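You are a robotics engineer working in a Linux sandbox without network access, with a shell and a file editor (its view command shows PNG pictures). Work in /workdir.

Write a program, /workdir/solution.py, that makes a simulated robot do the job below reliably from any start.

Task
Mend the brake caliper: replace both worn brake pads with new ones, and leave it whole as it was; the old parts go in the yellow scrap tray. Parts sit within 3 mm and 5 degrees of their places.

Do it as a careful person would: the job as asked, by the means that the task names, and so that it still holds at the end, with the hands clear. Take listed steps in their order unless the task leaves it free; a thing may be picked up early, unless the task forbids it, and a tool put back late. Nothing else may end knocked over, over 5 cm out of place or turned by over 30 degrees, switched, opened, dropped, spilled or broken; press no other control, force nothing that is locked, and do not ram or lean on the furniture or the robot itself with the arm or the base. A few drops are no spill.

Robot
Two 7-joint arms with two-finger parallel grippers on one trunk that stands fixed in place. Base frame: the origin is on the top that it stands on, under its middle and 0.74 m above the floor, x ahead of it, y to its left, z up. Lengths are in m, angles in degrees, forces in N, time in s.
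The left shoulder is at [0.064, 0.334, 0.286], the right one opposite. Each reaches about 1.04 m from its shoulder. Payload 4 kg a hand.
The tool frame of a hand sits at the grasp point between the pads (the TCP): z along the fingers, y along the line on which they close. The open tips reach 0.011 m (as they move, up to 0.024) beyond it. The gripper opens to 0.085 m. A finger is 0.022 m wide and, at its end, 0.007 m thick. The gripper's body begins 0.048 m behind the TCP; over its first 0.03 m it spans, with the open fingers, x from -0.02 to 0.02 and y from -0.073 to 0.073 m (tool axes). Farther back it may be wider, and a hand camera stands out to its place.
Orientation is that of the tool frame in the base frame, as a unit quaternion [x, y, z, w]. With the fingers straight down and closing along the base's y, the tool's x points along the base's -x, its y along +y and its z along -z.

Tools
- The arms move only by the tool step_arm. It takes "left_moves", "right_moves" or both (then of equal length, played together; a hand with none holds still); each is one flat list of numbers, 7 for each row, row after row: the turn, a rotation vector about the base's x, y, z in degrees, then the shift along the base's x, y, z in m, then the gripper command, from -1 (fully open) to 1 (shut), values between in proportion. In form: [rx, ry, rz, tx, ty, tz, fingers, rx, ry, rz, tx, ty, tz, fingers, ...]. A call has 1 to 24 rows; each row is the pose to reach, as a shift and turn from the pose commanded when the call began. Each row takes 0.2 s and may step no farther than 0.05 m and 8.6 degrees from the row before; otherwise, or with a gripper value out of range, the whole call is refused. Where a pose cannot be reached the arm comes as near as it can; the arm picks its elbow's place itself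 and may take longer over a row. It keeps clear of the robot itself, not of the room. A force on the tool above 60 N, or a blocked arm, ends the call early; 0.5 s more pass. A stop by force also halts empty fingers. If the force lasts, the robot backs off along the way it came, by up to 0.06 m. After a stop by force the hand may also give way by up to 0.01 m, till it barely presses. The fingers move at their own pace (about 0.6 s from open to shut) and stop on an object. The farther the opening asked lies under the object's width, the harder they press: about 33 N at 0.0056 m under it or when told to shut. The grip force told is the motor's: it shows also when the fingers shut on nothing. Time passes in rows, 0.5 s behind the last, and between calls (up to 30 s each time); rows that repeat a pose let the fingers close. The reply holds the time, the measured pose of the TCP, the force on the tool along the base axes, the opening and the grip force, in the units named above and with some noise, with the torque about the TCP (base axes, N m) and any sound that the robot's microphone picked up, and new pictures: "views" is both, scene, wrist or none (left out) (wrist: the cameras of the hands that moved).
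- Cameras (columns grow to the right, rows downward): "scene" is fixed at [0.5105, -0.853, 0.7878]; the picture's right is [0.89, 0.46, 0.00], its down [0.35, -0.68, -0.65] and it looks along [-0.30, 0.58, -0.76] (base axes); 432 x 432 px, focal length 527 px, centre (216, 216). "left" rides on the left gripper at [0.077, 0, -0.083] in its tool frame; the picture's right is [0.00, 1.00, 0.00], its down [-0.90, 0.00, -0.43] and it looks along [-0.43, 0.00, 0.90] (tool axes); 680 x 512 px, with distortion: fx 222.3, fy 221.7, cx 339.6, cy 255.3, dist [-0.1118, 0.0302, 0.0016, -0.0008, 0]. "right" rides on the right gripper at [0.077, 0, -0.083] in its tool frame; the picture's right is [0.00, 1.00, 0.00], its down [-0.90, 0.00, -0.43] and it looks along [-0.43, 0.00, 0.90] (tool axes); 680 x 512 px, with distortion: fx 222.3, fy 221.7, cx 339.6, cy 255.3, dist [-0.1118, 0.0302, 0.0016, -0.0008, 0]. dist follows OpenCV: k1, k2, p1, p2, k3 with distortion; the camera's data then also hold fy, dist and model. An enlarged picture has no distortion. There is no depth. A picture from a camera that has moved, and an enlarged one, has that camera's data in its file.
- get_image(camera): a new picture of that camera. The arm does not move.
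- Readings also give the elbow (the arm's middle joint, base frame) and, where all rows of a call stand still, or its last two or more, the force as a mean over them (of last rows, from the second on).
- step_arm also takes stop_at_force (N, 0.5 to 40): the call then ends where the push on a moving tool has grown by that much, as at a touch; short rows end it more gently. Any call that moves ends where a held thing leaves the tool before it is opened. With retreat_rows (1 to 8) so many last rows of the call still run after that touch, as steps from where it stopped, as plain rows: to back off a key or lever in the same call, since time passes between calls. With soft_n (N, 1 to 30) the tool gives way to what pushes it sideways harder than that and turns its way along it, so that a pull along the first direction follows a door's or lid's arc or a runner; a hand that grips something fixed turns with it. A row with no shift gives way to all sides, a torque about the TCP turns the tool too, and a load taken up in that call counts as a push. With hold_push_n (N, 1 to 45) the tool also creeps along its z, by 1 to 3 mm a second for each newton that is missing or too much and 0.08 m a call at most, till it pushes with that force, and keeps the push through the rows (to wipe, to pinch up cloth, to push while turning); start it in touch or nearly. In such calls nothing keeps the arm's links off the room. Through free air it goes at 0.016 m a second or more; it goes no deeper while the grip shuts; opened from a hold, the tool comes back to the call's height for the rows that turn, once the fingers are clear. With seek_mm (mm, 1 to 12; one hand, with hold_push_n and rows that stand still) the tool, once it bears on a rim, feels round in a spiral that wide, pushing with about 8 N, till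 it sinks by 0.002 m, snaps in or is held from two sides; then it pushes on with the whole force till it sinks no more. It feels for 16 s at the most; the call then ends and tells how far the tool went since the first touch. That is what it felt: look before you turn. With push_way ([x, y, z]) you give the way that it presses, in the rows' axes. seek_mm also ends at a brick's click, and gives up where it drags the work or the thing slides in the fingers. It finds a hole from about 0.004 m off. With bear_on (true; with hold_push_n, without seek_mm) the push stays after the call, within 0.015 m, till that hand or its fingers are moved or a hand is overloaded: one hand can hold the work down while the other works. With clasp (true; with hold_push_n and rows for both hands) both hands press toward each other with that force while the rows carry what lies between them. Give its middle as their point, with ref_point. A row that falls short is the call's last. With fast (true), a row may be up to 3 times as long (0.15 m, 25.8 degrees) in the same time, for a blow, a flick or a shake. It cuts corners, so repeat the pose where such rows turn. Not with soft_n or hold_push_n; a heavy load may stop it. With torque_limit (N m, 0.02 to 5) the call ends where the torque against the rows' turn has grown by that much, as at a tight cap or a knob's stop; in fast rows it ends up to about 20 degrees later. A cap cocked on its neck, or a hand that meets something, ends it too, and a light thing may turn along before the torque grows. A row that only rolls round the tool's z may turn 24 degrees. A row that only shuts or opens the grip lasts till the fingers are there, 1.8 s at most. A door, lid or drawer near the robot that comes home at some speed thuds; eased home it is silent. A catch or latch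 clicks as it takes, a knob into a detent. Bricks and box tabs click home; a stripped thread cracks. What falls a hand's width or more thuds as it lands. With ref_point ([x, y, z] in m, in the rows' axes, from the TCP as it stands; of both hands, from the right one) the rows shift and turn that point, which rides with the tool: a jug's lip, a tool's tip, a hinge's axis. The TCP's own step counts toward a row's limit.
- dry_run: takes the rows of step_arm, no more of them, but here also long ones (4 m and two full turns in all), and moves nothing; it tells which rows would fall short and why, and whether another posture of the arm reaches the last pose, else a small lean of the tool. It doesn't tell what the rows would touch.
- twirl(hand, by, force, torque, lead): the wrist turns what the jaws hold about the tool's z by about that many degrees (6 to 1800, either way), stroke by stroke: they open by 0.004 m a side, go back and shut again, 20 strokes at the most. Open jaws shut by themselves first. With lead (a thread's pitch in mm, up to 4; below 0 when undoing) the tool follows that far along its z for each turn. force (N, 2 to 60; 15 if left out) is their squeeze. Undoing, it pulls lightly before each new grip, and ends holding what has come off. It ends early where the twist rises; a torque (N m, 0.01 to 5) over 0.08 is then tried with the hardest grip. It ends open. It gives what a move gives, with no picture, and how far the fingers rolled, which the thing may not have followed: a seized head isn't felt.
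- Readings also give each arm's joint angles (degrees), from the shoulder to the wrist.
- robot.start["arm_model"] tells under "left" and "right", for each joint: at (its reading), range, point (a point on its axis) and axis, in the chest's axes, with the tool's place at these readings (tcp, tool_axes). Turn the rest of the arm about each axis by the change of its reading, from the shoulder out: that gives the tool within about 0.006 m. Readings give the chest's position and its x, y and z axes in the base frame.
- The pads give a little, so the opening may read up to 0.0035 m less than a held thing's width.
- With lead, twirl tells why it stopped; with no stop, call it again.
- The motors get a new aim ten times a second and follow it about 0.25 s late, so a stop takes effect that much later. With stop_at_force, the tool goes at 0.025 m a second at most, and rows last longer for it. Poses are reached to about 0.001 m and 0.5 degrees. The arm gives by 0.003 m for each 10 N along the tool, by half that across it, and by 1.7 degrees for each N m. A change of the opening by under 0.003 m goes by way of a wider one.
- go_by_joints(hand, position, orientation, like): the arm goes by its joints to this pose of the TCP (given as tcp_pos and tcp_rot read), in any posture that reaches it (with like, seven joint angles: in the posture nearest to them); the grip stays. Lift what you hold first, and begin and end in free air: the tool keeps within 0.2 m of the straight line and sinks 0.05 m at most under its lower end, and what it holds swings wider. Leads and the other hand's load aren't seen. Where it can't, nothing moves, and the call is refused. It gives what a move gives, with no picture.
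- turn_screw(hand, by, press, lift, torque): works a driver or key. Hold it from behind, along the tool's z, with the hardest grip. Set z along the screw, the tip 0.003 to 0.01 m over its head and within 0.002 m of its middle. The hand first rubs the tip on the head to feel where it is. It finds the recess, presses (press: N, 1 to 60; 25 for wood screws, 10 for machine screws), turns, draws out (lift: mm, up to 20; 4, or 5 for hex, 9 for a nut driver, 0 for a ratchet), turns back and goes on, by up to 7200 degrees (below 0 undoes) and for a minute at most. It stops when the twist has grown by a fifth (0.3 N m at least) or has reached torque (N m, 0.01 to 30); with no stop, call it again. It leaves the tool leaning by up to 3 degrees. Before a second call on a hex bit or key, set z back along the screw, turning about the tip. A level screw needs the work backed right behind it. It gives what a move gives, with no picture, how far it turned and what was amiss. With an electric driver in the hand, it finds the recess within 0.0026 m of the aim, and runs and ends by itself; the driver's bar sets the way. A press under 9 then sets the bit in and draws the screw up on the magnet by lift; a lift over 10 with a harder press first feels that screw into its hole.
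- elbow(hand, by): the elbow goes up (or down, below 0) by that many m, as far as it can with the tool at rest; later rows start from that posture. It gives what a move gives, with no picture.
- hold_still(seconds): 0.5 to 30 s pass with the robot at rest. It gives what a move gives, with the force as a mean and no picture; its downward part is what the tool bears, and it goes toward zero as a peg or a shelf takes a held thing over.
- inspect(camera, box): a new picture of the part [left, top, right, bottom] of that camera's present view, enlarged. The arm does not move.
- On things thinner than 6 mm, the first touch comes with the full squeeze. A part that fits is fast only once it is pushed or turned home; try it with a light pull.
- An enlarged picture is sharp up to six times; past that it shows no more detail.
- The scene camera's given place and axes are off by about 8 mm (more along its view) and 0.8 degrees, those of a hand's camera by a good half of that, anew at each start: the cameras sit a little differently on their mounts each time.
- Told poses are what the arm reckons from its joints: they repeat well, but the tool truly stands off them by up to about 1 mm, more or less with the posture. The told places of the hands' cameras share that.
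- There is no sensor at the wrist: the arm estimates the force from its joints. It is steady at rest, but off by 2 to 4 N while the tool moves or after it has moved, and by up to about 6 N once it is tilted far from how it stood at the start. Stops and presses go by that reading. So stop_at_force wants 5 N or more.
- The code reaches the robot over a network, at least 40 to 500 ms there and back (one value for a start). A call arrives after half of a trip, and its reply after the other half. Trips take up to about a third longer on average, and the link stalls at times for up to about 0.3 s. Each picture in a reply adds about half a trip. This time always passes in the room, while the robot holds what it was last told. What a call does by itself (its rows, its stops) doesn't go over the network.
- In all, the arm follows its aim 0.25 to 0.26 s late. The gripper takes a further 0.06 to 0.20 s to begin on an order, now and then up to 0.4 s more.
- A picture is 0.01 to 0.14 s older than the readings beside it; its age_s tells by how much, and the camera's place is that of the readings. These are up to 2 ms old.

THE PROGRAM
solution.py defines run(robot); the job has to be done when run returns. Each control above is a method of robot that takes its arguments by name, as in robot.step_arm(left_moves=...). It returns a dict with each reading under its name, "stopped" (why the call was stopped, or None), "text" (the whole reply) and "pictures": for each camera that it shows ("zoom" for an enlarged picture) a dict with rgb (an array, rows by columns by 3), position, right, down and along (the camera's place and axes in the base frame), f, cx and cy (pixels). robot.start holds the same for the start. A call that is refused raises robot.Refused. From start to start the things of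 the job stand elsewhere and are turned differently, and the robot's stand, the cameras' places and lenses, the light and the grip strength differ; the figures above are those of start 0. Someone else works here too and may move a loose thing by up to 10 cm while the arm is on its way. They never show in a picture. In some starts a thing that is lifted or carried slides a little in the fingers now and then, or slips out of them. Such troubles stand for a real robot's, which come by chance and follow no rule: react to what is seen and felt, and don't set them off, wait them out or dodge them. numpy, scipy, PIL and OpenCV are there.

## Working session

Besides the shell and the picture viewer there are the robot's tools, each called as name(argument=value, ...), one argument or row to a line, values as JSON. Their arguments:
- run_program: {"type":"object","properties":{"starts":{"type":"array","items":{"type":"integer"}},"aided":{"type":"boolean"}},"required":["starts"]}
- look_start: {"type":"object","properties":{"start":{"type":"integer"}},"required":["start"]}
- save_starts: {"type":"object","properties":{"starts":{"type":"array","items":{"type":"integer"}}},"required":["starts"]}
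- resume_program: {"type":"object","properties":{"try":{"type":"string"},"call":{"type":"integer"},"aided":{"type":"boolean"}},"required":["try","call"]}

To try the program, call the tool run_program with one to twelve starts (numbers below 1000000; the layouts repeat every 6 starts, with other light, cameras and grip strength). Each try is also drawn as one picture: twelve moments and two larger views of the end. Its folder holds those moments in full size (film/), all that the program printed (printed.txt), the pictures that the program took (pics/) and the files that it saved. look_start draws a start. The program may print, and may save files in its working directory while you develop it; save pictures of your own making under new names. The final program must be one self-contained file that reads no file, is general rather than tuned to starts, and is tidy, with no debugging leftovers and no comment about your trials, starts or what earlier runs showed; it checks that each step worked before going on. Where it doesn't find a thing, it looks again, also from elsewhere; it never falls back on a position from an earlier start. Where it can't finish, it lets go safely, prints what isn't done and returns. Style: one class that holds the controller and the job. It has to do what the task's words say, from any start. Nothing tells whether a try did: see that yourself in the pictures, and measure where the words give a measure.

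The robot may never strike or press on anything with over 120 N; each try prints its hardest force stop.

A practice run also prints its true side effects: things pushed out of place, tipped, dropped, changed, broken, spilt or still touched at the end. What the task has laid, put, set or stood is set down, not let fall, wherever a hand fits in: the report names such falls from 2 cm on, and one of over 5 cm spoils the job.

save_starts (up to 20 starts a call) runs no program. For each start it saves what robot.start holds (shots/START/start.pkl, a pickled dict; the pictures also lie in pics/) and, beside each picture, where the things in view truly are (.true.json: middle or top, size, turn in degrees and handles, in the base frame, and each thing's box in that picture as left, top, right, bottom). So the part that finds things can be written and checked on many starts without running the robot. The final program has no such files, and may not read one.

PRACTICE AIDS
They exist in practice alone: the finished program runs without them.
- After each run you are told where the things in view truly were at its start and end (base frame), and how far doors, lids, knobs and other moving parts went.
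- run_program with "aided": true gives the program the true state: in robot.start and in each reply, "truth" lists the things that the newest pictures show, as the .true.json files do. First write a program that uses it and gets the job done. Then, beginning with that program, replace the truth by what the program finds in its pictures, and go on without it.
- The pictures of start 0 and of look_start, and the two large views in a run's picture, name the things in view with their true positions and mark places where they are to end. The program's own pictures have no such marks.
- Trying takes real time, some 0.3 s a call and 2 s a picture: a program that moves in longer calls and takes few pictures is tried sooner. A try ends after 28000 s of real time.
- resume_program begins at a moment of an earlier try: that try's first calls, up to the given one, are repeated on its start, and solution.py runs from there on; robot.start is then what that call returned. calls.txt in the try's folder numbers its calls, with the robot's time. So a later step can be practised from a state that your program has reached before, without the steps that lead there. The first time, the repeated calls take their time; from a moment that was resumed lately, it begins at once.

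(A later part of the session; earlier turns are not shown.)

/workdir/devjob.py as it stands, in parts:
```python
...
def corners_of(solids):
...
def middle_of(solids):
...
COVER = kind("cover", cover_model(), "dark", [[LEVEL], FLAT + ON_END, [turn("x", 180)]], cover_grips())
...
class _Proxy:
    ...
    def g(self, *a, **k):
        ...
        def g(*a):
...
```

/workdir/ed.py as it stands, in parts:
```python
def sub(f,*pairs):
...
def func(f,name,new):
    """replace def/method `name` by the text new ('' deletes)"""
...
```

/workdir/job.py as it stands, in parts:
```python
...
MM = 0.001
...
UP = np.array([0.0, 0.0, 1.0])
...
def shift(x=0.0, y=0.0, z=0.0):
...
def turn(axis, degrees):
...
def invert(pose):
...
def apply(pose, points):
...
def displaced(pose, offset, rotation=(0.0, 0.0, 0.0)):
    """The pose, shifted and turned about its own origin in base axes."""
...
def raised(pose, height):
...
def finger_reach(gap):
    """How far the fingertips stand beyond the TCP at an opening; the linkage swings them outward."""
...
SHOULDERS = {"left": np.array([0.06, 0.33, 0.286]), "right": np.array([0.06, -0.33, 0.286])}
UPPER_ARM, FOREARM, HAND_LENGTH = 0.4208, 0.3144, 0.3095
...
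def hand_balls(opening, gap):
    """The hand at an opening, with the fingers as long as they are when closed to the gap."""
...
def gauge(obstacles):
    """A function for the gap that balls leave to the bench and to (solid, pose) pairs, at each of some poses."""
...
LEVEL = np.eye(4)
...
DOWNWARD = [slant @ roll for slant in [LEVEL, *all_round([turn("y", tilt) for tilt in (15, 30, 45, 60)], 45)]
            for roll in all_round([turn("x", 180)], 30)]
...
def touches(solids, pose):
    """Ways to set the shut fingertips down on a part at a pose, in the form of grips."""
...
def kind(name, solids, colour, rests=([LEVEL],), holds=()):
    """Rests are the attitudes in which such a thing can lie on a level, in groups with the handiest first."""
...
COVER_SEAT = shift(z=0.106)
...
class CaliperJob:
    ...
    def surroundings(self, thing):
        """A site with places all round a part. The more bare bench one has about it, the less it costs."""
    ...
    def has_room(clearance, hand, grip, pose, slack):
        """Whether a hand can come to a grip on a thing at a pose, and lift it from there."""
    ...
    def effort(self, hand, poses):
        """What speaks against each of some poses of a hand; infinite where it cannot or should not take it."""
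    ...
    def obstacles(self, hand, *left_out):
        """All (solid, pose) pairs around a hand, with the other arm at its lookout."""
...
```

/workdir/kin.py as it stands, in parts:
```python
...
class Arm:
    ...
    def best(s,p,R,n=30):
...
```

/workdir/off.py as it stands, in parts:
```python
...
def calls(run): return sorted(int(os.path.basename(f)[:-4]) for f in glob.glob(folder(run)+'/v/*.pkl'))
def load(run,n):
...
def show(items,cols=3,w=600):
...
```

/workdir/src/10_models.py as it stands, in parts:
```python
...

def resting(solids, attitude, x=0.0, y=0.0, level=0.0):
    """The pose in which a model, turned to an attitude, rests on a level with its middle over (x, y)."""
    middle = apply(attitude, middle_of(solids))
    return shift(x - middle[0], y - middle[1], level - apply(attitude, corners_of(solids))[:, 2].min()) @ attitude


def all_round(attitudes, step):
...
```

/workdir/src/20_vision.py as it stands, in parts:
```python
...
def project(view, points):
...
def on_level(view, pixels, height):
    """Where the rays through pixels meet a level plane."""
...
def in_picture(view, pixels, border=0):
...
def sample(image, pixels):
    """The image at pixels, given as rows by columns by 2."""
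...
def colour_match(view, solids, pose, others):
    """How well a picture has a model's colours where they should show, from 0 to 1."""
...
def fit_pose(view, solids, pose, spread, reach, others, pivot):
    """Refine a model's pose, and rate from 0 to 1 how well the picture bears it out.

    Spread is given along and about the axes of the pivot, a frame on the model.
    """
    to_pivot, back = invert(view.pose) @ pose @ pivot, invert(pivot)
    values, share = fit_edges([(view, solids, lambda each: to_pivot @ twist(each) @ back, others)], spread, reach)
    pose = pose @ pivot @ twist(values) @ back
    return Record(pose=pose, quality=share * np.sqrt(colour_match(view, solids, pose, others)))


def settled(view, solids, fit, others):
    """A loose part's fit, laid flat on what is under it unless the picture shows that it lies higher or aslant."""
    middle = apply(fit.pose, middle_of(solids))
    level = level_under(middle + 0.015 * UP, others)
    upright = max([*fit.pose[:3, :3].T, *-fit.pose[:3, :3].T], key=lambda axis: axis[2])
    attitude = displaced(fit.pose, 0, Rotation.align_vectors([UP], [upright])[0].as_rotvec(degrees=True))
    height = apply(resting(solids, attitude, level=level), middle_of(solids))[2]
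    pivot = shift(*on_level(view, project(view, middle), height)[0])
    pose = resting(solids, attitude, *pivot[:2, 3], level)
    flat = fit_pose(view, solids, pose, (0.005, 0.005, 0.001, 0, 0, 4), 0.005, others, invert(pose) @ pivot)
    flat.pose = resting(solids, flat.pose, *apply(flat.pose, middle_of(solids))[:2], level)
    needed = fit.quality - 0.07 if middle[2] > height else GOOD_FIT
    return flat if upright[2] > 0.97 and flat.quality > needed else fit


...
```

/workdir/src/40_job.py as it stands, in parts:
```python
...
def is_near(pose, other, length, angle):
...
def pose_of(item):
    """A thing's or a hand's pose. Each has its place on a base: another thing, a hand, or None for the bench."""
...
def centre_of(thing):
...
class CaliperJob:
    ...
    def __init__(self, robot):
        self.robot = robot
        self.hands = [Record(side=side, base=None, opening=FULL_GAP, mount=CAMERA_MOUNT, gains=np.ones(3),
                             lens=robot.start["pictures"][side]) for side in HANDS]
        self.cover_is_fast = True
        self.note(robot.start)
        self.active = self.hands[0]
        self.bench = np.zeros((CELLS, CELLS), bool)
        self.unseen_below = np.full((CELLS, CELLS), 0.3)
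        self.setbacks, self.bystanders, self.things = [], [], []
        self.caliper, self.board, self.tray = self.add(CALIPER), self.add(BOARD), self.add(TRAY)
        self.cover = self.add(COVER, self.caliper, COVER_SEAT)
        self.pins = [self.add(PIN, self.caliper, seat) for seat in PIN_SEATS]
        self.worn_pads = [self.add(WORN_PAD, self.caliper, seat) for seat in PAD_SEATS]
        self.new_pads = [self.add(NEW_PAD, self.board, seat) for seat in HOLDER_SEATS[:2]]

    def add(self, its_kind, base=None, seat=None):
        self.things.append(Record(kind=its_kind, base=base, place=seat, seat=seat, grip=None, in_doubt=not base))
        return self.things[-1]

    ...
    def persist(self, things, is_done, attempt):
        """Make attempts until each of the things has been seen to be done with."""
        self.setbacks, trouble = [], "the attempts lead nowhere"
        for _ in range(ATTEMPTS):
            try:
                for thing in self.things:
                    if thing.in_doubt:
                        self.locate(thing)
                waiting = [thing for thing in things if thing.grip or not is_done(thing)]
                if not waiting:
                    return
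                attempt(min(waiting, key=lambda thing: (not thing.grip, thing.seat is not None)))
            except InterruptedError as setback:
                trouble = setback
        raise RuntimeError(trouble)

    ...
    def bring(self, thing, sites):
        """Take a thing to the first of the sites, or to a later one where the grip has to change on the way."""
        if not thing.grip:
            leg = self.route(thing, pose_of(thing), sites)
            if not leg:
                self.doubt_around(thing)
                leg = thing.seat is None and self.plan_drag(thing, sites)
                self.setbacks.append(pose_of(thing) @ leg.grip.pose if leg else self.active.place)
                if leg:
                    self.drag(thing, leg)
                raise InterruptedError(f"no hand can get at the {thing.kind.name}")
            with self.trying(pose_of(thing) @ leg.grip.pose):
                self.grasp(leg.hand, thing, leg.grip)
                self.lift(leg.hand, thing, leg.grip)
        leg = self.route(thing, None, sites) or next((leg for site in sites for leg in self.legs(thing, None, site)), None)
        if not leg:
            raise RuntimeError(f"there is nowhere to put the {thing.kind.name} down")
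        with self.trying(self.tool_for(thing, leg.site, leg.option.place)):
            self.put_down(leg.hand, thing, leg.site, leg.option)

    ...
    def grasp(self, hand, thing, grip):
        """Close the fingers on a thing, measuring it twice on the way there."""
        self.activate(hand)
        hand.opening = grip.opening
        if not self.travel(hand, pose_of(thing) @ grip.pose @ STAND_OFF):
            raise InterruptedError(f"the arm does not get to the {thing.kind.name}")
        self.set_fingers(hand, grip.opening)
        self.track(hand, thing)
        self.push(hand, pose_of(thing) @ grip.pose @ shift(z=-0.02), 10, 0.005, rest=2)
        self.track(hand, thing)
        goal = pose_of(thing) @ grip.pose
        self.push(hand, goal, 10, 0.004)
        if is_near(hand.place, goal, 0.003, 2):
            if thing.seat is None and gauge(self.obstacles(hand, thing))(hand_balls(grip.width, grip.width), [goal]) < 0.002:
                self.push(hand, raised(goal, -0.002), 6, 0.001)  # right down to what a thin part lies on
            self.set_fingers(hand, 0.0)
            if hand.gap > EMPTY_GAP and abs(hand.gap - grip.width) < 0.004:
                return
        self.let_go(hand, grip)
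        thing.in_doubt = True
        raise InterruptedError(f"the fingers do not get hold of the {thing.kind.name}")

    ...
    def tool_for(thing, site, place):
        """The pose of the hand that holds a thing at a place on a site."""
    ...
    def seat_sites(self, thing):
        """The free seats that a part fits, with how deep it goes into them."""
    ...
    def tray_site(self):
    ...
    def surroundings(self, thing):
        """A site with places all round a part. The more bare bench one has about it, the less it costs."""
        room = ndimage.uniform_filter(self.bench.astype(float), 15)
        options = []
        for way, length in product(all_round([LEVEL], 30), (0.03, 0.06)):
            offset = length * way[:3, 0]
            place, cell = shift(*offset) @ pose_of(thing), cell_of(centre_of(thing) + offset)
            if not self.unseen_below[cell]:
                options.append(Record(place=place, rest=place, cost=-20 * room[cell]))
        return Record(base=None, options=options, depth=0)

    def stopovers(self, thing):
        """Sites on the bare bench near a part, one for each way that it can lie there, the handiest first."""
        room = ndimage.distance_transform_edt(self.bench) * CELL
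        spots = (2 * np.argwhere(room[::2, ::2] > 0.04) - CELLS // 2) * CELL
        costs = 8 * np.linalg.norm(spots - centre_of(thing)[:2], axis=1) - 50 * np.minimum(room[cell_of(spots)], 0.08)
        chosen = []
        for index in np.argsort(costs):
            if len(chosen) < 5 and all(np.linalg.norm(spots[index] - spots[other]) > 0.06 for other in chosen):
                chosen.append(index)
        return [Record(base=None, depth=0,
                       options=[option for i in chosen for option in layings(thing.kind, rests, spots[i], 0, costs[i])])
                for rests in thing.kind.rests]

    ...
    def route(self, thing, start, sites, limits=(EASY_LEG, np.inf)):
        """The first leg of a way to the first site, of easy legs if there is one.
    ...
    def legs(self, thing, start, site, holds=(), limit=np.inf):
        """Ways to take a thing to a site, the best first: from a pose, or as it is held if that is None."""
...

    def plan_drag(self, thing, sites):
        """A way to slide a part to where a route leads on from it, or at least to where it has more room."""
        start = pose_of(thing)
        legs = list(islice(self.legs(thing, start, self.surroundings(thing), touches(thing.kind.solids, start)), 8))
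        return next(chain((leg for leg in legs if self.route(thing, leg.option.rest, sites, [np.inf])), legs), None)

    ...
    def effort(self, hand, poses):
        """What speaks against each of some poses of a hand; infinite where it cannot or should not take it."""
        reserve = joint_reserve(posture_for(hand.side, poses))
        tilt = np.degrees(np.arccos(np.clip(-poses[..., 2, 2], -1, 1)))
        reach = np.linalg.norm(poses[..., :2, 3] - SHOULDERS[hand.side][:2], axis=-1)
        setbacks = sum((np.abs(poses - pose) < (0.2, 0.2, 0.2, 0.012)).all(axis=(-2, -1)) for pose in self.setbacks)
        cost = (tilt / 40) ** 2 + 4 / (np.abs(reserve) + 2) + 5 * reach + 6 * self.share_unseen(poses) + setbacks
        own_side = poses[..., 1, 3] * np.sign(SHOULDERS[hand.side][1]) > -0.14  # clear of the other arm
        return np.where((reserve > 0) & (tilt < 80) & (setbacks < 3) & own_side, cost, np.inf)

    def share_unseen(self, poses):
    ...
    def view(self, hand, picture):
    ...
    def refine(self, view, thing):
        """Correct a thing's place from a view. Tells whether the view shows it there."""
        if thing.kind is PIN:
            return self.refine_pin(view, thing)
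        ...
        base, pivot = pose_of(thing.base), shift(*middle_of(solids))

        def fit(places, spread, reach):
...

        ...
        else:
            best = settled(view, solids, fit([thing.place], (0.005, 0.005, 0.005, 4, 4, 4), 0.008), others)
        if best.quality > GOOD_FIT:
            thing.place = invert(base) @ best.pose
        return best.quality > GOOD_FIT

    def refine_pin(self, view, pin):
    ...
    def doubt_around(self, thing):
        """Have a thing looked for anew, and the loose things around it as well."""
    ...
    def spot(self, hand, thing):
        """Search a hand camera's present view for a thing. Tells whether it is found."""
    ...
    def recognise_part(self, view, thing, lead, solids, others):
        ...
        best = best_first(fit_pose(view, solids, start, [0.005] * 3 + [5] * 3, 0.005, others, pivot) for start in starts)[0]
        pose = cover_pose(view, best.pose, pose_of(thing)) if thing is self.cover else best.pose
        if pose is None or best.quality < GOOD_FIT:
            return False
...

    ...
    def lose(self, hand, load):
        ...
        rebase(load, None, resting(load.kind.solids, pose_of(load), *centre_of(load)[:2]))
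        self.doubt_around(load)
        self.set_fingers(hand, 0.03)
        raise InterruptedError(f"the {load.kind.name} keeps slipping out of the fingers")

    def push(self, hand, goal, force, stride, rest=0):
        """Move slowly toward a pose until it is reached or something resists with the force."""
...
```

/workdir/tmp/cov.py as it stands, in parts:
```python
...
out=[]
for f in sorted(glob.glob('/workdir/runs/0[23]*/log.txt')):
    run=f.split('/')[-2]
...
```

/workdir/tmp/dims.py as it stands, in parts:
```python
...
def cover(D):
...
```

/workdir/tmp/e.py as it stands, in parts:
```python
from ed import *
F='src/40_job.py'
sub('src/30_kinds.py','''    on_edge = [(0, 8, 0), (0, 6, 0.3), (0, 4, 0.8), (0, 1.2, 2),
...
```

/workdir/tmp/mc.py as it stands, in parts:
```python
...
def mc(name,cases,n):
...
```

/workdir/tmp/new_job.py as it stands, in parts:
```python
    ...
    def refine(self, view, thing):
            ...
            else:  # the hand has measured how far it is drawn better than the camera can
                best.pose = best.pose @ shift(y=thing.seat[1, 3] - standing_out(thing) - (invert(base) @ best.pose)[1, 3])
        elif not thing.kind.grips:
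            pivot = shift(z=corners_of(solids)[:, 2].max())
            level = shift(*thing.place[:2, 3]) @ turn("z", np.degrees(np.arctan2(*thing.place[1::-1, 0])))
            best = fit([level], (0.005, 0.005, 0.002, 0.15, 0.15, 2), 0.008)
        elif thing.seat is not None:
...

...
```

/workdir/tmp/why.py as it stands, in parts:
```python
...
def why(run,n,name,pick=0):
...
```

```bash
cd /workdir && python3 - <<'E'
from ed import *
func('src/20_vision.py','cover_pose','''
def cover_pose(view, pose):
    """Of the cover's two poses with one outline, that with its open side where the picture shows it.

    That side has a dark hollow inside a lighter rim. None if neither broad side shows in full.
    """
    poses = [pose, pose @ shift(z=0.02) @ turn("x", 180)]
    facing, averted = sorted(poses, key=lambda each: apply(invert(each), view.pose[:3, 3])[2])
    eye = apply(invert(facing), view.pose[:3, 3])
    inset, along = np.meshgrid(np.arange(2, 6, 0.5), np.linspace(-0.7, 0.7, 12))
    rims = np.array([np.dstack([x, y, 0 * x]) for s in (1, -1)
                     for x, y in ((39.5 * along, s * (18 - inset)), (s * (39.5 - inset), 18 * along))])
    pixels = project(view, apply(facing, rims * MM))
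    if -eye[2] < 0.2 * np.linalg.norm(eye) or not in_picture(view, pixels).all():
        return None
    light = sample(view.rgb, pixels[None]).reshape(rims.shape).mean(axis=(1, 3)) + 1e-6
    dimming = (light / np.maximum.accumulate(light, axis=1)).min(axis=1)
    return facing if np.median(dimming) < 0.82 else averted
''')
sub('src/40_job.py',
'''            best = settled(view, solids, fit([thing.place], (0.005, 0.005, 0.005, 4, 4, 4), 0.008), others)
''','''            best = settled(view, solids, fit([thing.place], (0.005, 0.005, 0.005, 4, 4, 4), 0.008), others)
            seen = cover_pose(view, best.pose) if thing is self.cover else None
            if seen is not None and not is_near(seen, best.pose, 0.01, 90):
                return False
''',
'''        pose = cover_pose(view, best.pose, pose_of(thing)) if thing is self.cover else best.pose
''','''        pose = best.pose
        if thing is self.cover:  # its ends are alike, and are taken to point about as they did
            pose = settled(view, solids, best, others).pose
            pose = cover_pose(view, pose @ turn("z", 180 * (pose[:3, 0] @ pose_of(thing)[:3, 0] < 0)))
''')
E
python3 build.py && python3 - <<'E' 2>&1 | tail -30
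from off import *
import re
for f in sorted(glob.glob('/workdir/runs/0[23]*/log.txt')):
    run=f.split('/')[-2]
    if run<'025': continue
    for m in re.finditer(r'#(\d+) found cover.*TRUE (.*)',open(f).read()):
        n=int(m[1]); C=calls(run); k=C.index(n)
        w=next(x for x in C[k::-1] if 'dist' in load(run,x)[3]['pic'] and np.any(load(run,x)[3]['pic']['dist']))
        j,h,v,d=load(run,w); j.active=h
        if not hasattr(j,'bystanders'): j.bystanders=[]
        Z=iter([load(run,x)[2] for x in C if w<x<=n]+[load(run,n)[2]]*3)
        j.wide_view=lambda h:v; j.zoom=lambda *a:next(Z)
        r=j.spot(h,j.cover)
        ok=r and j.refine(load(run,C[k+1])[2],j.cover)
        print(run,n,r,ok,(centre_of(j.cover)*1e3).round(),(pose_of(j.cover)[:3,2]*100).round(),m[2])
E
```

```text
025_start100 43 True True [  80. -199.   10.] [ -0.   0. 100.] (81 -198 10 y90 t0)
025_start101 42 True True [199. 248. 121.] [-21.  -5.  98.] (199 248 121 y-98 t11)
025_start101 378 True True [ 68. 148.  10.] [  0.  -0. 100.] (68 148 10 y-33 t0)
025_start104 43 True True [ 80. 196.  10.] [ -0.  -0. 100.] (80 196 10 y-90 t0)
025_start106 43 True True [  78. -191.   10.] [ -0.   0. 100.] (78 -190 10 y79 t0)
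025_start108 40 True True [ 228. -303.  117.] [ -1.   1. 100.] (228 -302 117 y95 t0)
025_start108 434 True True [ 120. -160.    4.] [38. 78. 49.] (121 -159 10 y154 t0)
025_start109 66 True True [ 89. 200.  22.] [  0.   4. 100.] (89 208 10 y-108 t0)
025_start109 81 True True [ 85. 199.  21.] [ -0.   2. 100.] (85 206 10 y-126 t0)
025_start111 44 True True [227. 101.  10.] [  0.  -0. 100.] (226 102 10 y151 t0)
025_start111 286 True True [224. 101.  10.] [ -0.   0. 100.] (224 103 10 y151 t0)
029_start53 126 True True [-34. 276.  10.] [ -0.  -0. 100.] (-33 274 10 y108 t0)
029_start55 278 True True [ 76. 236.  10.] [ -0.  -0. 100.] (75 235 10 y-58 t0)
030_start55 302 True True [ 42. 188.  10.] [  0.   0. 100.] (42 189 10 y-59 t0)
031_start112 53 True True [ 15. -59.  18.] [ 26. -97.  -0.] (14 -60 18 y13 t90)
031_start113 50 True True [ 46. 171.  10.] [  -0.   -0. -100.] (47 172 10 y-65 t180)
031_start113 547 False False [204. 250.  10.] [ -0.   0. 100.] (324 214 10 y-82 t180)
031_start114 53 True True [  85. -172.   10.] [   0.    0. -100.] (86 -172 10 y96 t180)
031_start114 89 True True [ 101. -151.   10.] [   0.    0. -100.] (101 -151 10 y36 t180)
031_start114 494 True True [ 280. -195.   10.] [ -0.   0. 100.] (280 -195 10 y179 t0)
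031_start116 50 True True [ 70. 189.  10.] [  0.   0. 100.] (70 189 10 y-69 t0)
031_start116 413 True True [207. 275. 119.] [  1.  -7. 100.] (207 274 119 y-69 t5)
031_start117 49 True True [237.  64.  10.] [   0.    0. -100.] (240 64 10 y43 t180)
031_start117 81 True True [205.  93.  10.] [   0.    0. -100.] (206 94 10 y153 t180)
```

```bash
cd /workdir && python3 ev.py 031_start117 3 | head -24; python3 ev.py 031_start112 1; python3 - <<'E' 2>/dev/null
from off import *
C=calls('031_start117'); print(C[-12:])
show([('031_start117',C[-1]),('031_start117',C[-2]),('031_start117',C[-3]),('031_start112',53),('031_start112',54),('031_start112',59)])
E
```

```text
159 -> left w=22 cost=0.0 z=[-4 -17 -99] to scrap tray [22 -53 6] up [0 -87 50] z [-65 41 -64]
169 ** DROP worn pad from [317.9 203.3 258.5]
172 !! worn pad keeps slipping out of the fingers
#183 found worn pad q=0.88 [318 207 117] up [-71 -24 66] TRUE (319 206 119 y139 t50) (322 220 90 y-11 t1)
184 -> left w=22 cost=1.5 z=[-30 -89 -35] to scrap tray [-13 62 6] up [0 -87 50] z [-16 30 -94]
204 -> left w=22 cost=0.4 z=[6 34 -94] to scrap tray [13 -62 6] up [0 -87 50] z [-30 57 -77]
214 ** DROP worn pad from [259.7 184.2 152.4]
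217 !! worn pad keeps slipping out of the fingers
#241 found worn pad q=0.71 [194 244 31] up [100 0 0] TRUE (62 126 7 y27 t90) (196 240 32 y-146 t90)
242 drag worn pad
246 !! InterruptedError no hand can get at the worn pad
#261 found worn pad q=0.90 [215 266 6] up [11 -97 -23] TRUE (62 126 7 y27 t90) (216 265 9 y67 t100)
262 !! InterruptedError no hand can get at the worn pad
274 !! InterruptedError no hand can get at the worn pad
286 !! InterruptedError no hand can get at the worn pad
298 !! InterruptedError no hand can get at the worn pad
310 !! InterruptedError no hand can get at the worn pad
322 !! InterruptedError no hand can get at the worn pad
334 !! InterruptedError no hand can get at the worn pad
346 !! InterruptedError no hand can get at the worn pad
358 !! InterruptedError no hand can get at the worn pad
370 !! InterruptedError no hand can get at the worn pad
379 !! InterruptedError no hand can get at the worn pad
391 !! InterruptedError no hand can get at the worn pad
27 -> right w=36 cost=0.4 z=[-6 -50 -87] to bench [80 -200 0] up [0 0 100] z [-25 -43 -87]
40 ** DROP cover from [177.6 -262.9 178.5]
43 !! cover keeps slipping out of the fingers
#53 found cover q=0.95 [11 -57 14] up [1 -100 -2] TRUE (14 -60 18 y13 t90)
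54 -> left w=79 cost=2.2 z=[-13 36 -92] to bench [11 -95 18] up [0 100 0] z [-30 17 -94]
77 -> left w=79 cost=2.0 z=[-56 32 -77] to bench [20 120 0] up [0 0 100] z [-77 0 -64]
[523, 526, 529, 532, 535, 538, 541, 544, 547, 550, 553, 556]
```

View /workdir/tmp/m.png

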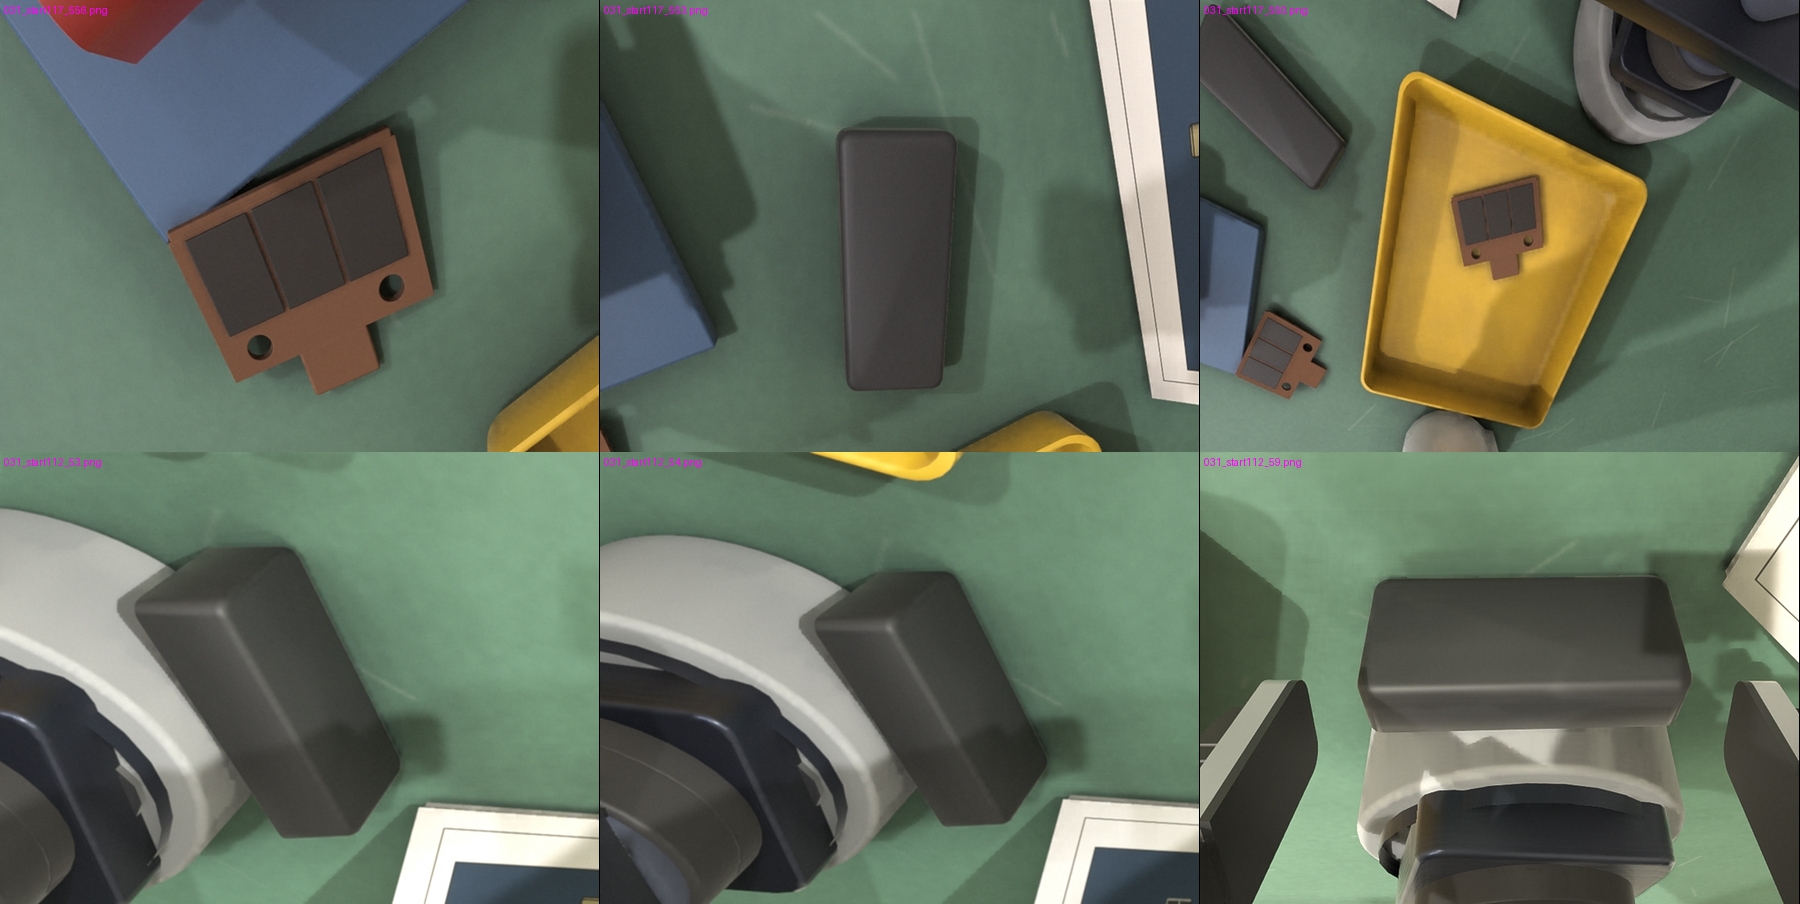

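```bash
cd /workdir && sed -n 325,395p src/20_vision.py; cat tmp/why.py tmp/mc.py; python3 - <<'E' 2>&1 | tail -30
from off import *
import devjob
run='025_start108'; n=434
C=calls(run); k=C.index(n); print(C[k-3:k+3])
j,h,v,d=load(run,C[k-1]); j.active=h; j.bystanders=[]
fp=devjob.fit_pose
def f(*a):
    r=fp(*a); print('%.2f'%r.quality,(apply(r.pose,middle_of(COVER.solids))*1e3).round(),(r.pose[:3,2]*100).round(), (apply(r.pose,corners_of(COVER.solids))[:,2].min()*1e3).round()); return r
devjob.fit_pose=f
j.wide_view=lambda h:v; j.zoom=lambda *a:load(run,n)[2]
print(j.spot(h,j.cover))
E
```

```text
    explained = sum((behind == name) * likeness(rgb[rows, columns], name) for name in set(behind))
    mask = np.zeros(alike.shape, np.uint8)
    mask[rows, columns] = (alike[rows, columns] > explained + 0.2) & (fall > 0.45 * np.linalg.norm(rays, axis=1))
    count, labels, _, centres = cv2.connectedComponentsWithStats(cv2.morphologyEx(mask, cv2.MORPH_OPEN, np.ones((2, 2))))
    labels, levels = labels[rows, columns], view.pose[2, 3] - depth * fall
    areas = np.bincount(labels, (2 * depth / view.focal[0]) ** 2, count)
    return [(2 * centres[i], np.percentile(levels[labels == i], 70))
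            for i in np.argsort(-areas)[:16] if i and areas[i] > 1.2e-4]


def match_templates(view, solids, attitudes, point, level, others):
    """For each attitude, the pose near a point, resting on a level, where a model looks most like the picture.

    The matches come with the best first.
    """
    middle, radius = middle_of(solids), radius_of(solids)
    sight = point - view.pose[:3, 3]
    aimed = Record(pose=view.pose.copy(), focal=np.full(2, 27 * np.linalg.norm(sight) / radius),
                   centre=np.zeros(2), distortion=np.zeros(5), screens=view.screens)
    aimed.pose[:3, :3] = Rotation.align_vectors([sight, view.pose[:3, 0]], [UP, (1, 0, 0)], [1e3, 1])[0].as_matrix()
    rays = to_rays(aimed, pixel_grid((-55, -55), (55, 55), 111))
    pixels = project(view, apply(aimed.pose, rays)).reshape(111, 111, 2)
    blur = max(np.linalg.norm(pixels[55, 55] - pixels[55, 56]) / 3, 0.3)
    patch = sample(cv2.GaussianBlur(view.rgb, (0, 0), blur), pixels)
    hidden = cast(scene_in_camera(aimed, [], None, others), rays)[0] < np.linalg.norm(sight) - radius / 2
    shown = in_picture(view, pixels) & ~hidden.reshape(111, 111)
    maps = {colour: np.float32(np.where(shown, likeness(patch, colour), 0.4))
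            for colour in {part.colour for part in solids} - {None, "mirror"}}
    colours, corners = np.array([part.colour or "" for part in solids] + [""]), corners_of(solids) - middle
    template_rays, matches = to_rays(aimed, pixel_grid((-33, -33), (33, 33), 67)), []
    for attitude in attitudes:
        height, centred = level - (corners @ attitude[2, :3]).min(), attitude @ shift(*-middle)
        in_camera = invert(aimed.pose) @ shift(*on_level(aimed, (0, 0), height)[0]) @ centred
        drawn = colours[cast([(part, in_camera) for part in solids], template_rays)[1]].reshape(67, 67)
        scores, total = np.zeros((45, 45)), 1e-6
        for colour, seen in maps.items():
            inside = np.float32(drawn == colour)
            around = cv2.dilate(inside, RIM) - inside
            if inside.any() and around.any():
                template = inside / inside.sum() - 0.7 * around / around.sum()
                scores += np.sqrt(inside.sum()) * cv2.matchTemplate(seen, template, cv2.TM_CCORR)
                total += np.sqrt(inside.sum())
        best = np.array(np.unravel_index(scores.argmax(), scores.shape))[::-1] - 22
        matches.append(Record(pose=shift(*on_level(aimed, best, height)[0]) @ centred, quality=scores.max() / total))
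    return best_first(matches)


def find_card(views, card, feet, others):
    """A pale card's fit where it stands out best from the bench, with the middle of its lower edge at one of the feet."""
    middle = middle_of([card])
    outline = np.concatenate([np.linspace(*ends, 5)[1:-1] for ends in card.edges if np.ptp(ends, axis=0).max() > 0.1])
    poses = np.array([shift(*foot) for foot in feet])[:, None] @ all_round([shift(y=-outline[:, 1].min())], 4)
    poses = poses.reshape(-1, 4, 4)

    def shows(view, colour, scale):
        points = (middle + scale * (outline - middle)) @ poses[:, :3, :3].swapaxes(1, 2) + poses[:, None, :3, 3]
        alike = cv2.blur(likeness(view.rgb, colour), (7, 7))
        return ndimage.map_coordinates(alike, project(view, points).T[::-1], order=0).reshape(len(poses), -1)

    scores = sum(shows(view, "pale", 0.9) * shows(view, "green", 1.12) for view in views).sum(axis=1)
    best = Record(pose=poses[scores.argmax()])
    for reach in (0.025, 0.012):
        best = best_first(fit_pose(view, [card], best.pose, (reach, reach, 0, 0, 0, 5), reach, others, LEVEL)
                          for view in views)[0]
    return best


def best_first(results):
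    return sorted(results, key=lambda result: -result.quality)
from off import *
def why(run,n,name,pick=0):
    j,h,v,d=load(run,n); j.active=h
    t=[t for t in j.things if t.kind.name==name][pick]; j.refine(v,t); j.setbacks=[]
    start=pose_of(t); print(six(start))
    poses=np.array([g.pose for g in t.kind.grips])
    for hand in j.hands:
        e=j.effort(hand,start@poses); ok=np.isfinite(e)
        own=[(p,start) for p in t.kind.solids]
        G=gauge(j.obstacles(hand,t)+own); G0=gauge(j.obstacles(hand,t))
        good=[i for i in np.nonzero(ok)[0] if j.has_room(G,hand,t.kind.grips[i],start,0) and G0(hand_balls(t.kind.grips[i].width,t.kind.grips[i].width),[start@poses[i]])>0]
        print(hand.side,'reach',ok.sum(),'room',len(good))
        for i in sorted(good,key=lambda i:e[i]+t.kind.grips[i].cost)[:6]:
            g=t.kind.grips[i]; print('  ',g.width,g.cost,round(e[i],1),(g.pose[:3,3]*1e3).round(),((start@g.pose)[:3,2]*100).round(),((start@g.pose)[:3,0]*100).round(),posture_for(hand.side,start@g.pose))
    return j,t
import os; os.environ['OMP_NUM_THREADS']=os.environ['OPENBLAS_NUM_THREADS']='1'
from off import *
import pickle, multiprocessing as mp
RUNS={0:'029_start48',1:'029_start49',2:'029_start44',3:'029_start45',4:'029_start46',5:'029_start47'}
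MAPS=pickle.load(open('/workdir/tmp/maps.pkl','rb'))
LEAF={1:(.483,.207,-89),2:(.472,.195,-103),3:(.319,-.088,174),5:(.462,.219,-87)}
WEDGE=solid(None,[(x,y,z) for x in (-210,210) for y,z in ((-96,0),(96,0),(58,265),(55,265))])
def setup(lay,case,seed):
    rng=np.random.default_rng(seed*100+lay)
    j=ck(RUNS[lay],{'moved':6,'cover':1,'worn':3,'new':4}[case]); j.setbacks=[]; j.bench,j.unseen_below,j.bystanders=MAPS[RUNS[lay]]
    t={'moved':j.cover,'cover':j.cover,'worn':j.worn_pads[seed%2],'new':j.new_pads[seed%2]}[case]
    c=centre_of(t); obs=j.obstacles(j.active,t); G=gauge(obs)
    for _ in range(2000):
        a=rng.uniform(0,2*np.pi); r=rng.uniform(.05,.1) if case=='moved' else .15*np.sqrt(rng.uniform())
        p=c[:2]+r*np.array([np.cos(a),np.sin(a)])
        rests=list(chain(*t.kind.rests))
        if case=='cover': rests=[LEVEL,turn('x',180),FLAT[0]]
        att=pose_of(t) if case=='moved' else turn('z',rng.uniform(0,360))@rests[rng.integers(len(rests))]
        level=level_under(np.r_[p,0.04],obs)
        if level>0.014 or case=='moved' and level>0: continue
        if level==0 and not ndimage.binary_closing(j.bench,iterations=3)[cell_of(p)]: continue
        P=resting(t.kind.solids,att,*p,level)
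        if G(t.kind.balls,[raised(P,.004)])[0]>0: break
    rebase(t,None,P); t.in_doubt=False
    def sites():
        if case=='cover': return j.stopovers(t)
        return ([j.tray_site()] if case=='worn' else j.seat_sites(t))+j.stopovers(t)
    return j,t,sites
def leafgap(lay,tool,g):
    if lay not in LEAF: return 1.
    x,y,a=LEAF[lay]; pl=WEDGE.planes@invert(shift(x,y)@turn('z',a)); b=hand_balls(g.opening,g.width)
    return min(float(((apply(T,b[:,:3])@pl[:,:3].T+pl[:,3]).max(1)-b[:,3]).min()) for T in (tool,tool@STAND_OFF))
def one(a):
    lay,case,seed=a; j,t,sites=setup(*a); t0=time.process_time(); out=dict(key=a,at=centre_of(t),legs=[],ok=False)
    for k in range(6):
        S=sites(); start=pose_of(t); leg=j.route(t,start,S); kind='leg'
        if not leg:
            leg=j.plan_drag(t,S); kind='drag'
            if not leg: break
        tools=[start@leg.grip.pose,pose_of(leg.site.base)@leg.option.place@leg.grip.pose]
        out['legs'].append((kind,leg.grip.cost,min(leafgap(lay,T,leg.grip) for T in tools),float(j.share_unseen(np.array(tools)).max())))
        rebase(t,leg.site.base,pose_of(leg.site.base)@leg.option.rest,leg.option.rest if leg.site.depth else None)
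        if leg.site is S[0]: out['ok']=True; break
    out['cpu']=time.process_time()-t0
    return out
def mc(name,cases,n):
    with mp.Pool(2) as p: R=p.map(one,[(l,c,s) for c in cases for l in range(6) for s in range(n)],1)
    pickle.dump(R,open(f'/workdir/tmp/mc_{name}.pkl','wb'))
    for c in cases:
        r=[x for x in R if x['key'][1]==c]
        print(name,c,'n',len(r),'fail',[x['key'][::2] for x in r if not x['ok']],'drag',sum(any(l[0]=='drag' for l in x['legs']) for x in r),
              'legs',np.bincount([len(x['legs']) for x in r]),'leaf',[(x['key'][::2],round(min(l[2] for l in x['legs'])*1e3)) for x in r if any(l[2]<-.005 for l in x['legs'])],
              'unseen',sum(any(l[3]>0 for l in x['legs']) for x in r),'corner',sum(any(l[1]>=6 for l in x['legs']) for x in r),'cpu',round(np.mean([x['cpu'] for x in r]),1),round(max(x['cpu'] for x in r)),flush=True)
[426, 432, 433, 434, 435, 439]
0.80 [ 121. -162.    2.] [  -4.   -5. -100.] -9.0
0.80 [ 121. -162.    2.] [  -4.   -5. -100.] -9.0
0.81 [ 120. -160.    8.] [ 6. 10. 99.] -4.0
0.81 [ 120. -160.    8.] [ 6. 10. 99.] -4.0
0.82 [ 120. -159.    9.] [  1.   0. 100.] -1.0
0.82 [ 120. -159.    9.] [  1.   0. 100.] -1.0
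0.80 [ 121. -162.    2.] [  -4.   -5. -100.] -9.0
0.80 [ 121. -162.    2.] [  -4.   -5. -100.] -9.0
0.68 [ 120. -161.    8.] [-35. -46.  82.] -16.0
0.68 [ 120. -161.    8.] [-35. -46.  82.] -16.0
0.83 [ 120. -160.    5.] [38. 79. 49.] -16.0
0.83 [ 120. -160.    5.] [38. 79. 49.] -16.0
0.84 [ 120. -160.    4.] [38. 78. 49.] -17.0
0.83 [ 120. -160.    4.] [38. 79. 49.] -17.0
0.83 [ 120. -160.    8.] [ 6. 10. 99.] -4.0
0.83 [ 120. -160.    8.] [ 6. 10. 99.] -4.0
0.41 [ 115. -159.   18.] [44. 90. -0.] 0.0
True
```

```bash
cd /workdir && python3 - <<'E'
from ed import *
sub('src/20_vision.py',
'''    return Record(pose=pose, quality=share * np.sqrt(colour_match(view, solids, pose, others)))
''','''    sunken = max(-0.005 - apply(pose, corners_of(solids))[:, 2].min(), 0)
    return Record(pose=pose, quality=share * np.sqrt(colour_match(view, solids, pose, others)) - 8 * sunken)
''')
sub('src/40_job.py',
'''        own_side = poses[..., 1, 3] * np.sign(SHOULDERS[hand.side][1]) > -0.14  # clear of the other arm
        return np.where((reserve > 0) & (tilt < 80) & (setbacks < 3) & own_side, cost, np.inf)
''','''        tool_across, wrist_across = (
            (poses[..., 1, 3] - back * poses[..., 1, 2]) * np.sign(SHOULDERS[hand.side][1]) < -limit
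            for back, limit in ((0, 0.14), (HAND_LENGTH, 0.18)))  # in the other arm's room
        return np.where((reserve > 0) & (tilt < 80) & (setbacks < 3) & ~wrist_across, cost + 6 * tool_across, np.inf)
''',
# fallen parts are set down anew
'''seat=seat, grip=None, in_doubt=not base))''','''seat=seat, grip=None,
                                  in_doubt=not base, has_fallen=False))''',
'''if thing.grip or not is_done(thing)]''','''if thing.grip or thing.has_fallen or not is_done(thing)]''',
'''        if not thing.grip:
            leg = self.route(thing, pose_of(thing), sites)
''','''        if not thing.grip:
            thing.has_fallen = False
            leg = self.route(thing, pose_of(thing), sites)
''',
'''        self.doubt_around(load)
''','''        load.has_fallen = True
        self.doubt_around(load)
''')
E
python3 build.py && cat > tmp/t.py <<'E'
exec(open('/workdir/tmp/mc.py').read())
j,h,v,d=load('031_start117',262); j.active=h; t=j.worn_pads[1] if j.worn_pads[0].base else j.worn_pads[0]; j.refine(v,t); j.setbacks=[]
S=[j.tray_site()]+j.stopovers(t); leg=j.route(t,pose_of(t),S); print(leg and (leg.hand.side,leg.grip.width,leg.grip.cost,(pose_of(t)@leg.grip.pose)[:3,2]))
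leg=j.plan_drag(t,S); print(leg and (leg.hand.side,six(leg.option.rest)))
mc('cross',['moved','cover','worn','new'],8)
E
time timeout 570 python3 - < tmp/t.py 2>&1 | tail
```

```text
None
None
cross moved n 48 fail [] drag 0 legs [ 0 37 11] leaf [] unseen 18 corner 0 cpu 0.1 1
cross cover n 48 fail [] drag 9 legs [ 0 14 19 13  2] leaf [] unseen 24 corner 0 cpu 2.9 16
cross worn n 48 fail [(3, 5)] drag 9 legs [ 0 37  9  1  0  0  1] leaf [] unseen 15 corner 19 cpu 5.7 153
cross new n 48 fail [] drag 0 legs [ 0 12 29  7] leaf [] unseen 35 corner 20 cpu 7.2 37
real	6m39.130s
user	12m46.756s
sys	0m7.190s
```

```bash
cd /workdir && cat > tmp/t.py <<'E'
exec(open('/workdir/tmp/why.py').read())
j,h,v,d=load('031_start117',262); print([t.base is None for t in j.worn_pads])
j,t=why('031_start117',262,'worn pad',[t.base is None for t in j.worn_pads].index(True))
start=pose_of(t); print(apply(start,corners_of(t.kind.solids))[:,2].min())
site=j.surroundings(t); G=gauge(j.obstacles(j.hands[0],t))
print(len(site.options),[round(G(t.kind.balls,[raised(o.place,.004)])[0]*1e3,1) for o in site.options])
T=touches(t.kind.solids,start); P=np.array([g.pose for g in T])
for hand in j.hands:
    e=j.effort(hand,start@P); G=gauge(j.obstacles(hand,t)+[(p,start) for p in t.kind.solids])
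    idx=np.nonzero(np.isfinite(e))[0]; print(hand.side,len(idx),sum(bool(j.has_room(G,hand,T[i],start,0)) for i in idx[::5])*5)
E
time timeout 570 python3 - < tmp/t.py 2>&1 | tail -30
```

```text
[False, True]
[241.2 254.1  12.7 -86.5 -62.5  41.7]
left reach 434 room 0
right reach 497 room 0
-0.004126167234770625
24 [np.float64(-6.9), np.float64(-11.2), np.float64(-5.6), np.float64(-9.7), np.float64(-3.3), np.float64(-3.9), np.float64(-3.3), np.float64(-3.3), np.float64(-3.3), np.float64(-3.3), np.float64(-3.3), np.float64(-3.3), np.float64(-3.3), np.float64(-6.5), np.float64(-3.3), np.float64(-6.8), np.float64(-3.3), np.float64(-3.3), np.float64(-3.3), np.float64(-3.3), np.float64(-4.8), np.float64(-8.8), np.float64(-6.5), np.float64(-11.2)]
left 1489 95
right 942 90
real	0m2.624s
user	0m3.018s
sys	0m0.165s
```

```bash
cd /workdir && python3 - <<'E'
from ed import *
sub('src/10_models.py',
'''def resting(solids, attitude, x=0.0, y=0.0, level=0.0):''','''def lowest_of(solids, pose):
    return apply(pose, corners_of(solids))[:, 2].min()


def resting(solids, attitude, x=0.0, y=0.0, level=0.0):''',
'''level - apply(attitude, corners_of(solids))[:, 2].min()) @ attitude''','''level - lowest_of(solids, attitude)) @ attitude''')
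sub('src/20_vision.py',
'''max(-0.005 - apply(pose, corners_of(solids))[:, 2].min(), 0)''','''max(-0.005 - lowest_of(solids, pose), 0)''',
'''    return flat if upright[2] > 0.97 and flat.quality > needed else fit
''','''    if upright[2] > 0.97 and flat.quality > needed:
        return flat
    above_bench = on_level(view, project(view, middle), middle[2] - min(lowest_of(solids, fit.pose), 0))[0]
    return Record(pose=displaced(fit.pose, above_bench - middle), quality=fit.quality)
''')
sub('src/40_job.py',
'''        options = []
        for way, length in product(all_round([LEVEL], 30), (0.03, 0.06)):
            offset = length * way[:3, 0]
''','''        balls, options = thing.kind.balls, []
        sunken = max(0, *(balls[:, 3] - apply(pose_of(thing), balls[:, :3])[:, 2] - 0.003))
        for way, length in product(all_round([LEVEL], 30), (0.03, 0.06)):
            offset = length * way[:3, 0] + sunken * UP
''',
'''            if thing.seat is None and gauge(self.obstacles(hand, thing))(hand_balls(grip.width, grip.width), [goal]) < 0.002:
                self.push(hand, raised(goal, -0.002), 6, 0.001)  # right down to what a thin part lies on
''','''            room = gauge(self.obstacles(hand, thing))(hand_balls(grip.width, grip.width), [goal])
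            if thing.seat is None and thing is not self.cover and room < 0.002:
                self.push(hand, raised(goal, -0.002), 6, 0.001)  # right down to what a thin pad lies on
''',
'''        leg = self.route(thing, None, sites) or next((leg for site in sites for leg in self.legs(thing, None, site)), None)
        if not leg:
            raise RuntimeError(f"there is nowhere to put the {thing.kind.name} down")
''','''        leg = self.route(thing, None, sites) or self.plan_release(thing, sites)
''',
'''    def stopovers(self, thing):''','''    def stopovers(self, thing, groups=None):''',
'''                for rests in thing.kind.rests]''','''                for rests in groups or thing.kind.rests]''',
'''    def plan_drag(self''','''    def plan_release(self, thing, sites):
        """Any way at all to set a held part down, at worst in whatever attitude it has in a hand that points down."""
        as_held = [tool @ thing.place for tool in DOWNWARD[::12] if tool[2, 2] < -0.8]
        for site in sites + self.stopovers(thing, [as_held]):
            for leg in self.legs(thing, None, site):
                return leg
        raise RuntimeError(f"there is nowhere to put the {thing.kind.name} down")

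    def plan_drag(self''')
E
python3 build.py && cat > tmp/t.py <<'E'
from off import *
j,h,v,d=load('031_start117',262); j.active=h; t=j.worn_pads[1]; j.refine(v,t); j.setbacks=[]; print(centre_of(t)*1e3)
S=[j.tray_site()]+j.stopovers(t); leg=j.route(t,pose_of(t),S); print(leg and (leg.hand.side,leg.grip.width,leg.grip.cost,(pose_of(t)@leg.grip.pose)[:3,2]))
leg=j.plan_drag(t,S); print(leg and (leg.hand.side,six(leg.option.rest)),six(pose_of(t)))
for n in (425,496):
    j,h,v,d=load('031_start116',n); j.active=h; t=j.cover; j.refine(v,t); j.setbacks=[]
    tool=j.tool_for(t,j.seat_sites(t)[0],COVER_SEAT)
    print(gauge(j.obstacles(h,t))(hand_balls(t.grip.opening,t.grip.width),[tool])*1e3)
    t0=time.time()
    try: leg=j.plan_release(t,j.stopovers(t)); print(six(leg.option.place),time.time()-t0)
    except RuntimeError as e: print(e)
import re
for f in sorted(glob.glob('/workdir/runs/029*/log.txt')):
    run=f.split('/')[-2]; s=open(f).read().split('STEP 6')[-1]; m=re.search(r'insert \w+ cover.*?#(\d+) refine cover',s,re.S)
    if not m: continue
    j,h,v,d=load(run,int(m[1])); j.active=h; t=j.cover; j.bystanders=[]; j.refine(v,t)
    print(run,[gauge(j.obstacles(h,t))(hand_balls(t.grip.opening,t.grip.width),[pose_of(j.caliper)@COVER_SEAT@turn('z',a)@invert(t.place)])*1e3 for a in (0,180)])
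E
time timeout 570 python3 - < tmp/t.py 2>&1 | tail -30
```

```text
[214.9 266.1  10.5]
None
('left', array([211.5, 306. ,  17.1, -86.5, -62.5,  41.7])) [241.5 254.   16.8 -86.5 -62.5  41.7]
[-2.2]
[320. 360.   0.   0.   0. -60.] 0.10236263275146484
[-3.5]
[ 78.  207.5  30.8  46.5 -35.8  97. ] 0.39601659774780273
029_start38 [array([2.6]), array([2.6])]
029_start44 [array([2.3]), array([2.3])]
029_start45 [array([-1.]), array([-1.])]
029_start46 [array([-1.1]), array([-1.1])]
029_start47 [array([-0.6]), array([-0.6])]
029_start48 [array([-0.2]), array([-0.2])]
029_start49 [array([1.7]), array([1.7])]
029_start50 [array([3.3]), array([3.3])]
029_start51 [array([-0.8]), array([-0.8])]
029_start52 [array([-1.1]), array([-1.1])]
029_start53 [array([-3.]), array([-3.])]
real	0m28.871s
user	0m29.880s
sys	0m0.671s
```

```bash
cd /workdir && cat > tmp/t.py <<'E'
from off import *
import re
for f in sorted(glob.glob('/workdir/runs/0[23]*/log.txt')):
    run=f.split('/')[-2]; s=open(f).read()
    if run<'025' or 'STEP 6' not in s: continue
    s=s.split('STEP 6')[-1]; m=re.search(r'insert \w+ cover.*?#(\d+) refine cover',s,re.S)
    if not m: continue
    j,h,v,d=load(run,int(m[1])); j.active=h; t=j.cover; j.bystanders=[]; j.refine(v,t)
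    if not t.grip: continue
    tips=list(product((-.011,.011),(-t.grip.width/2,t.grip.width/2),[finger_reach(t.grip.width)]))
    sn=re.search(r'#(\d+) step.*?q=\[.*?\] (\w+=\d+).*snap',s)
    print(run,t.grip.width,t.grip.cost,'lean %.0f'%np.degrees(np.arccos(-t.grip.pose[2,2])),'planned %.1f'%(apply(t.grip.pose,tips)[:,2].min()*1e3),'held %.1f'%(apply(invert(t.place),tips)[:,2].min()*1e3), sn and (int(sn[1])-int(m[1]),sn[2]))
E
time timeout 570 python3 - < tmp/t.py 2>&1 | tail -30
```

```text
025_start101 0.036000000000000004 0.4 lean 25 planned 2.6 held 2.8 (7, 'stop_at_force=8')
025_start108 0.036000000000000004 0.4 lean 20 planned 3.4 held 4.2 (2, 'stop_at_force=8')
025_start111 0.036000000000000004 0.0 lean 5 planned 2.1 held -0.4 (3, 'hold_push_n=15')
025_start19 0.036000000000000004 0.4 lean 25 planned 2.6 held 3.0 (2, 'stop_at_force=8')
025_start22 0.036000000000000004 0.4 lean 30 planned 1.9 held 0.1 (4, 'stop_at_force=8')
025_start25 0.036000000000000004 0.4 lean 30 planned 1.9 held -0.1 (2, 'stop_at_force=8')
029_start38 0.036000000000000004 0.4 lean 20 planned 3.4 held 3.2 (2, 'stop_at_force=8')
029_start44 0.036000000000000004 0.4 lean 25 planned 2.6 held 2.9 (12, 'stop_at_force=8')
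029_start45 0.036000000000000004 0.0 lean 10 planned 1.2 held -0.4 (3, 'hold_push_n=15')
029_start46 0.036000000000000004 0.4 lean 30 planned 1.9 held -0.6 (2, 'stop_at_force=8')
029_start47 0.036000000000000004 0.4 lean 30 planned 1.9 held -0.0 (2, 'stop_at_force=8')
029_start48 0.036000000000000004 0.4 lean 30 planned 1.9 held 0.3 (2, 'stop_at_force=8')
029_start49 0.036000000000000004 0.4 lean 25 planned 2.6 held 2.3 (7, 'stop_at_force=8')
029_start50 0.036000000000000004 0.4 lean 20 planned 3.4 held 3.9 (4, 'stop_at_force=8')
029_start51 0.036000000000000004 0.0 lean 10 planned 1.2 held -0.1 (2, 'stop_at_force=8')
029_start52 0.036000000000000004 0.4 lean 30 planned 1.9 held -0.6 (4, 'stop_at_force=8')
029_start53 0.036000000000000004 0.4 lean 40 planned 0.6 held -2.5 (25, 'stop_at_force=8')
030_start55 0.036000000000000004 0.4 lean 25 planned 2.6 held 2.1 (2, 'stop_at_force=8')
031_start112 0.079 1.4 lean 20 planned 3.4 held 2.9 (4, 'stop_at_force=8')
031_start114 0.079 1 lean 10 planned 1.2 held -0.4 (10, 'stop_at_force=8')
031_start115 0.036000000000000004 0.4 lean 30 planned 1.9 held -0.8 (6, 'stop_at_force=8')
031_start53 0.036000000000000004 0.4 lean 30 planned 1.9 held -0.1 (6, 'stop_at_force=8')
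real	0m5.664s
user	0m7.752s
sys	0m0.064s
```

```bash
cd /workdir && python3 build.py hook=/workdir/hook_drop.py
```

```text
(no output)
```

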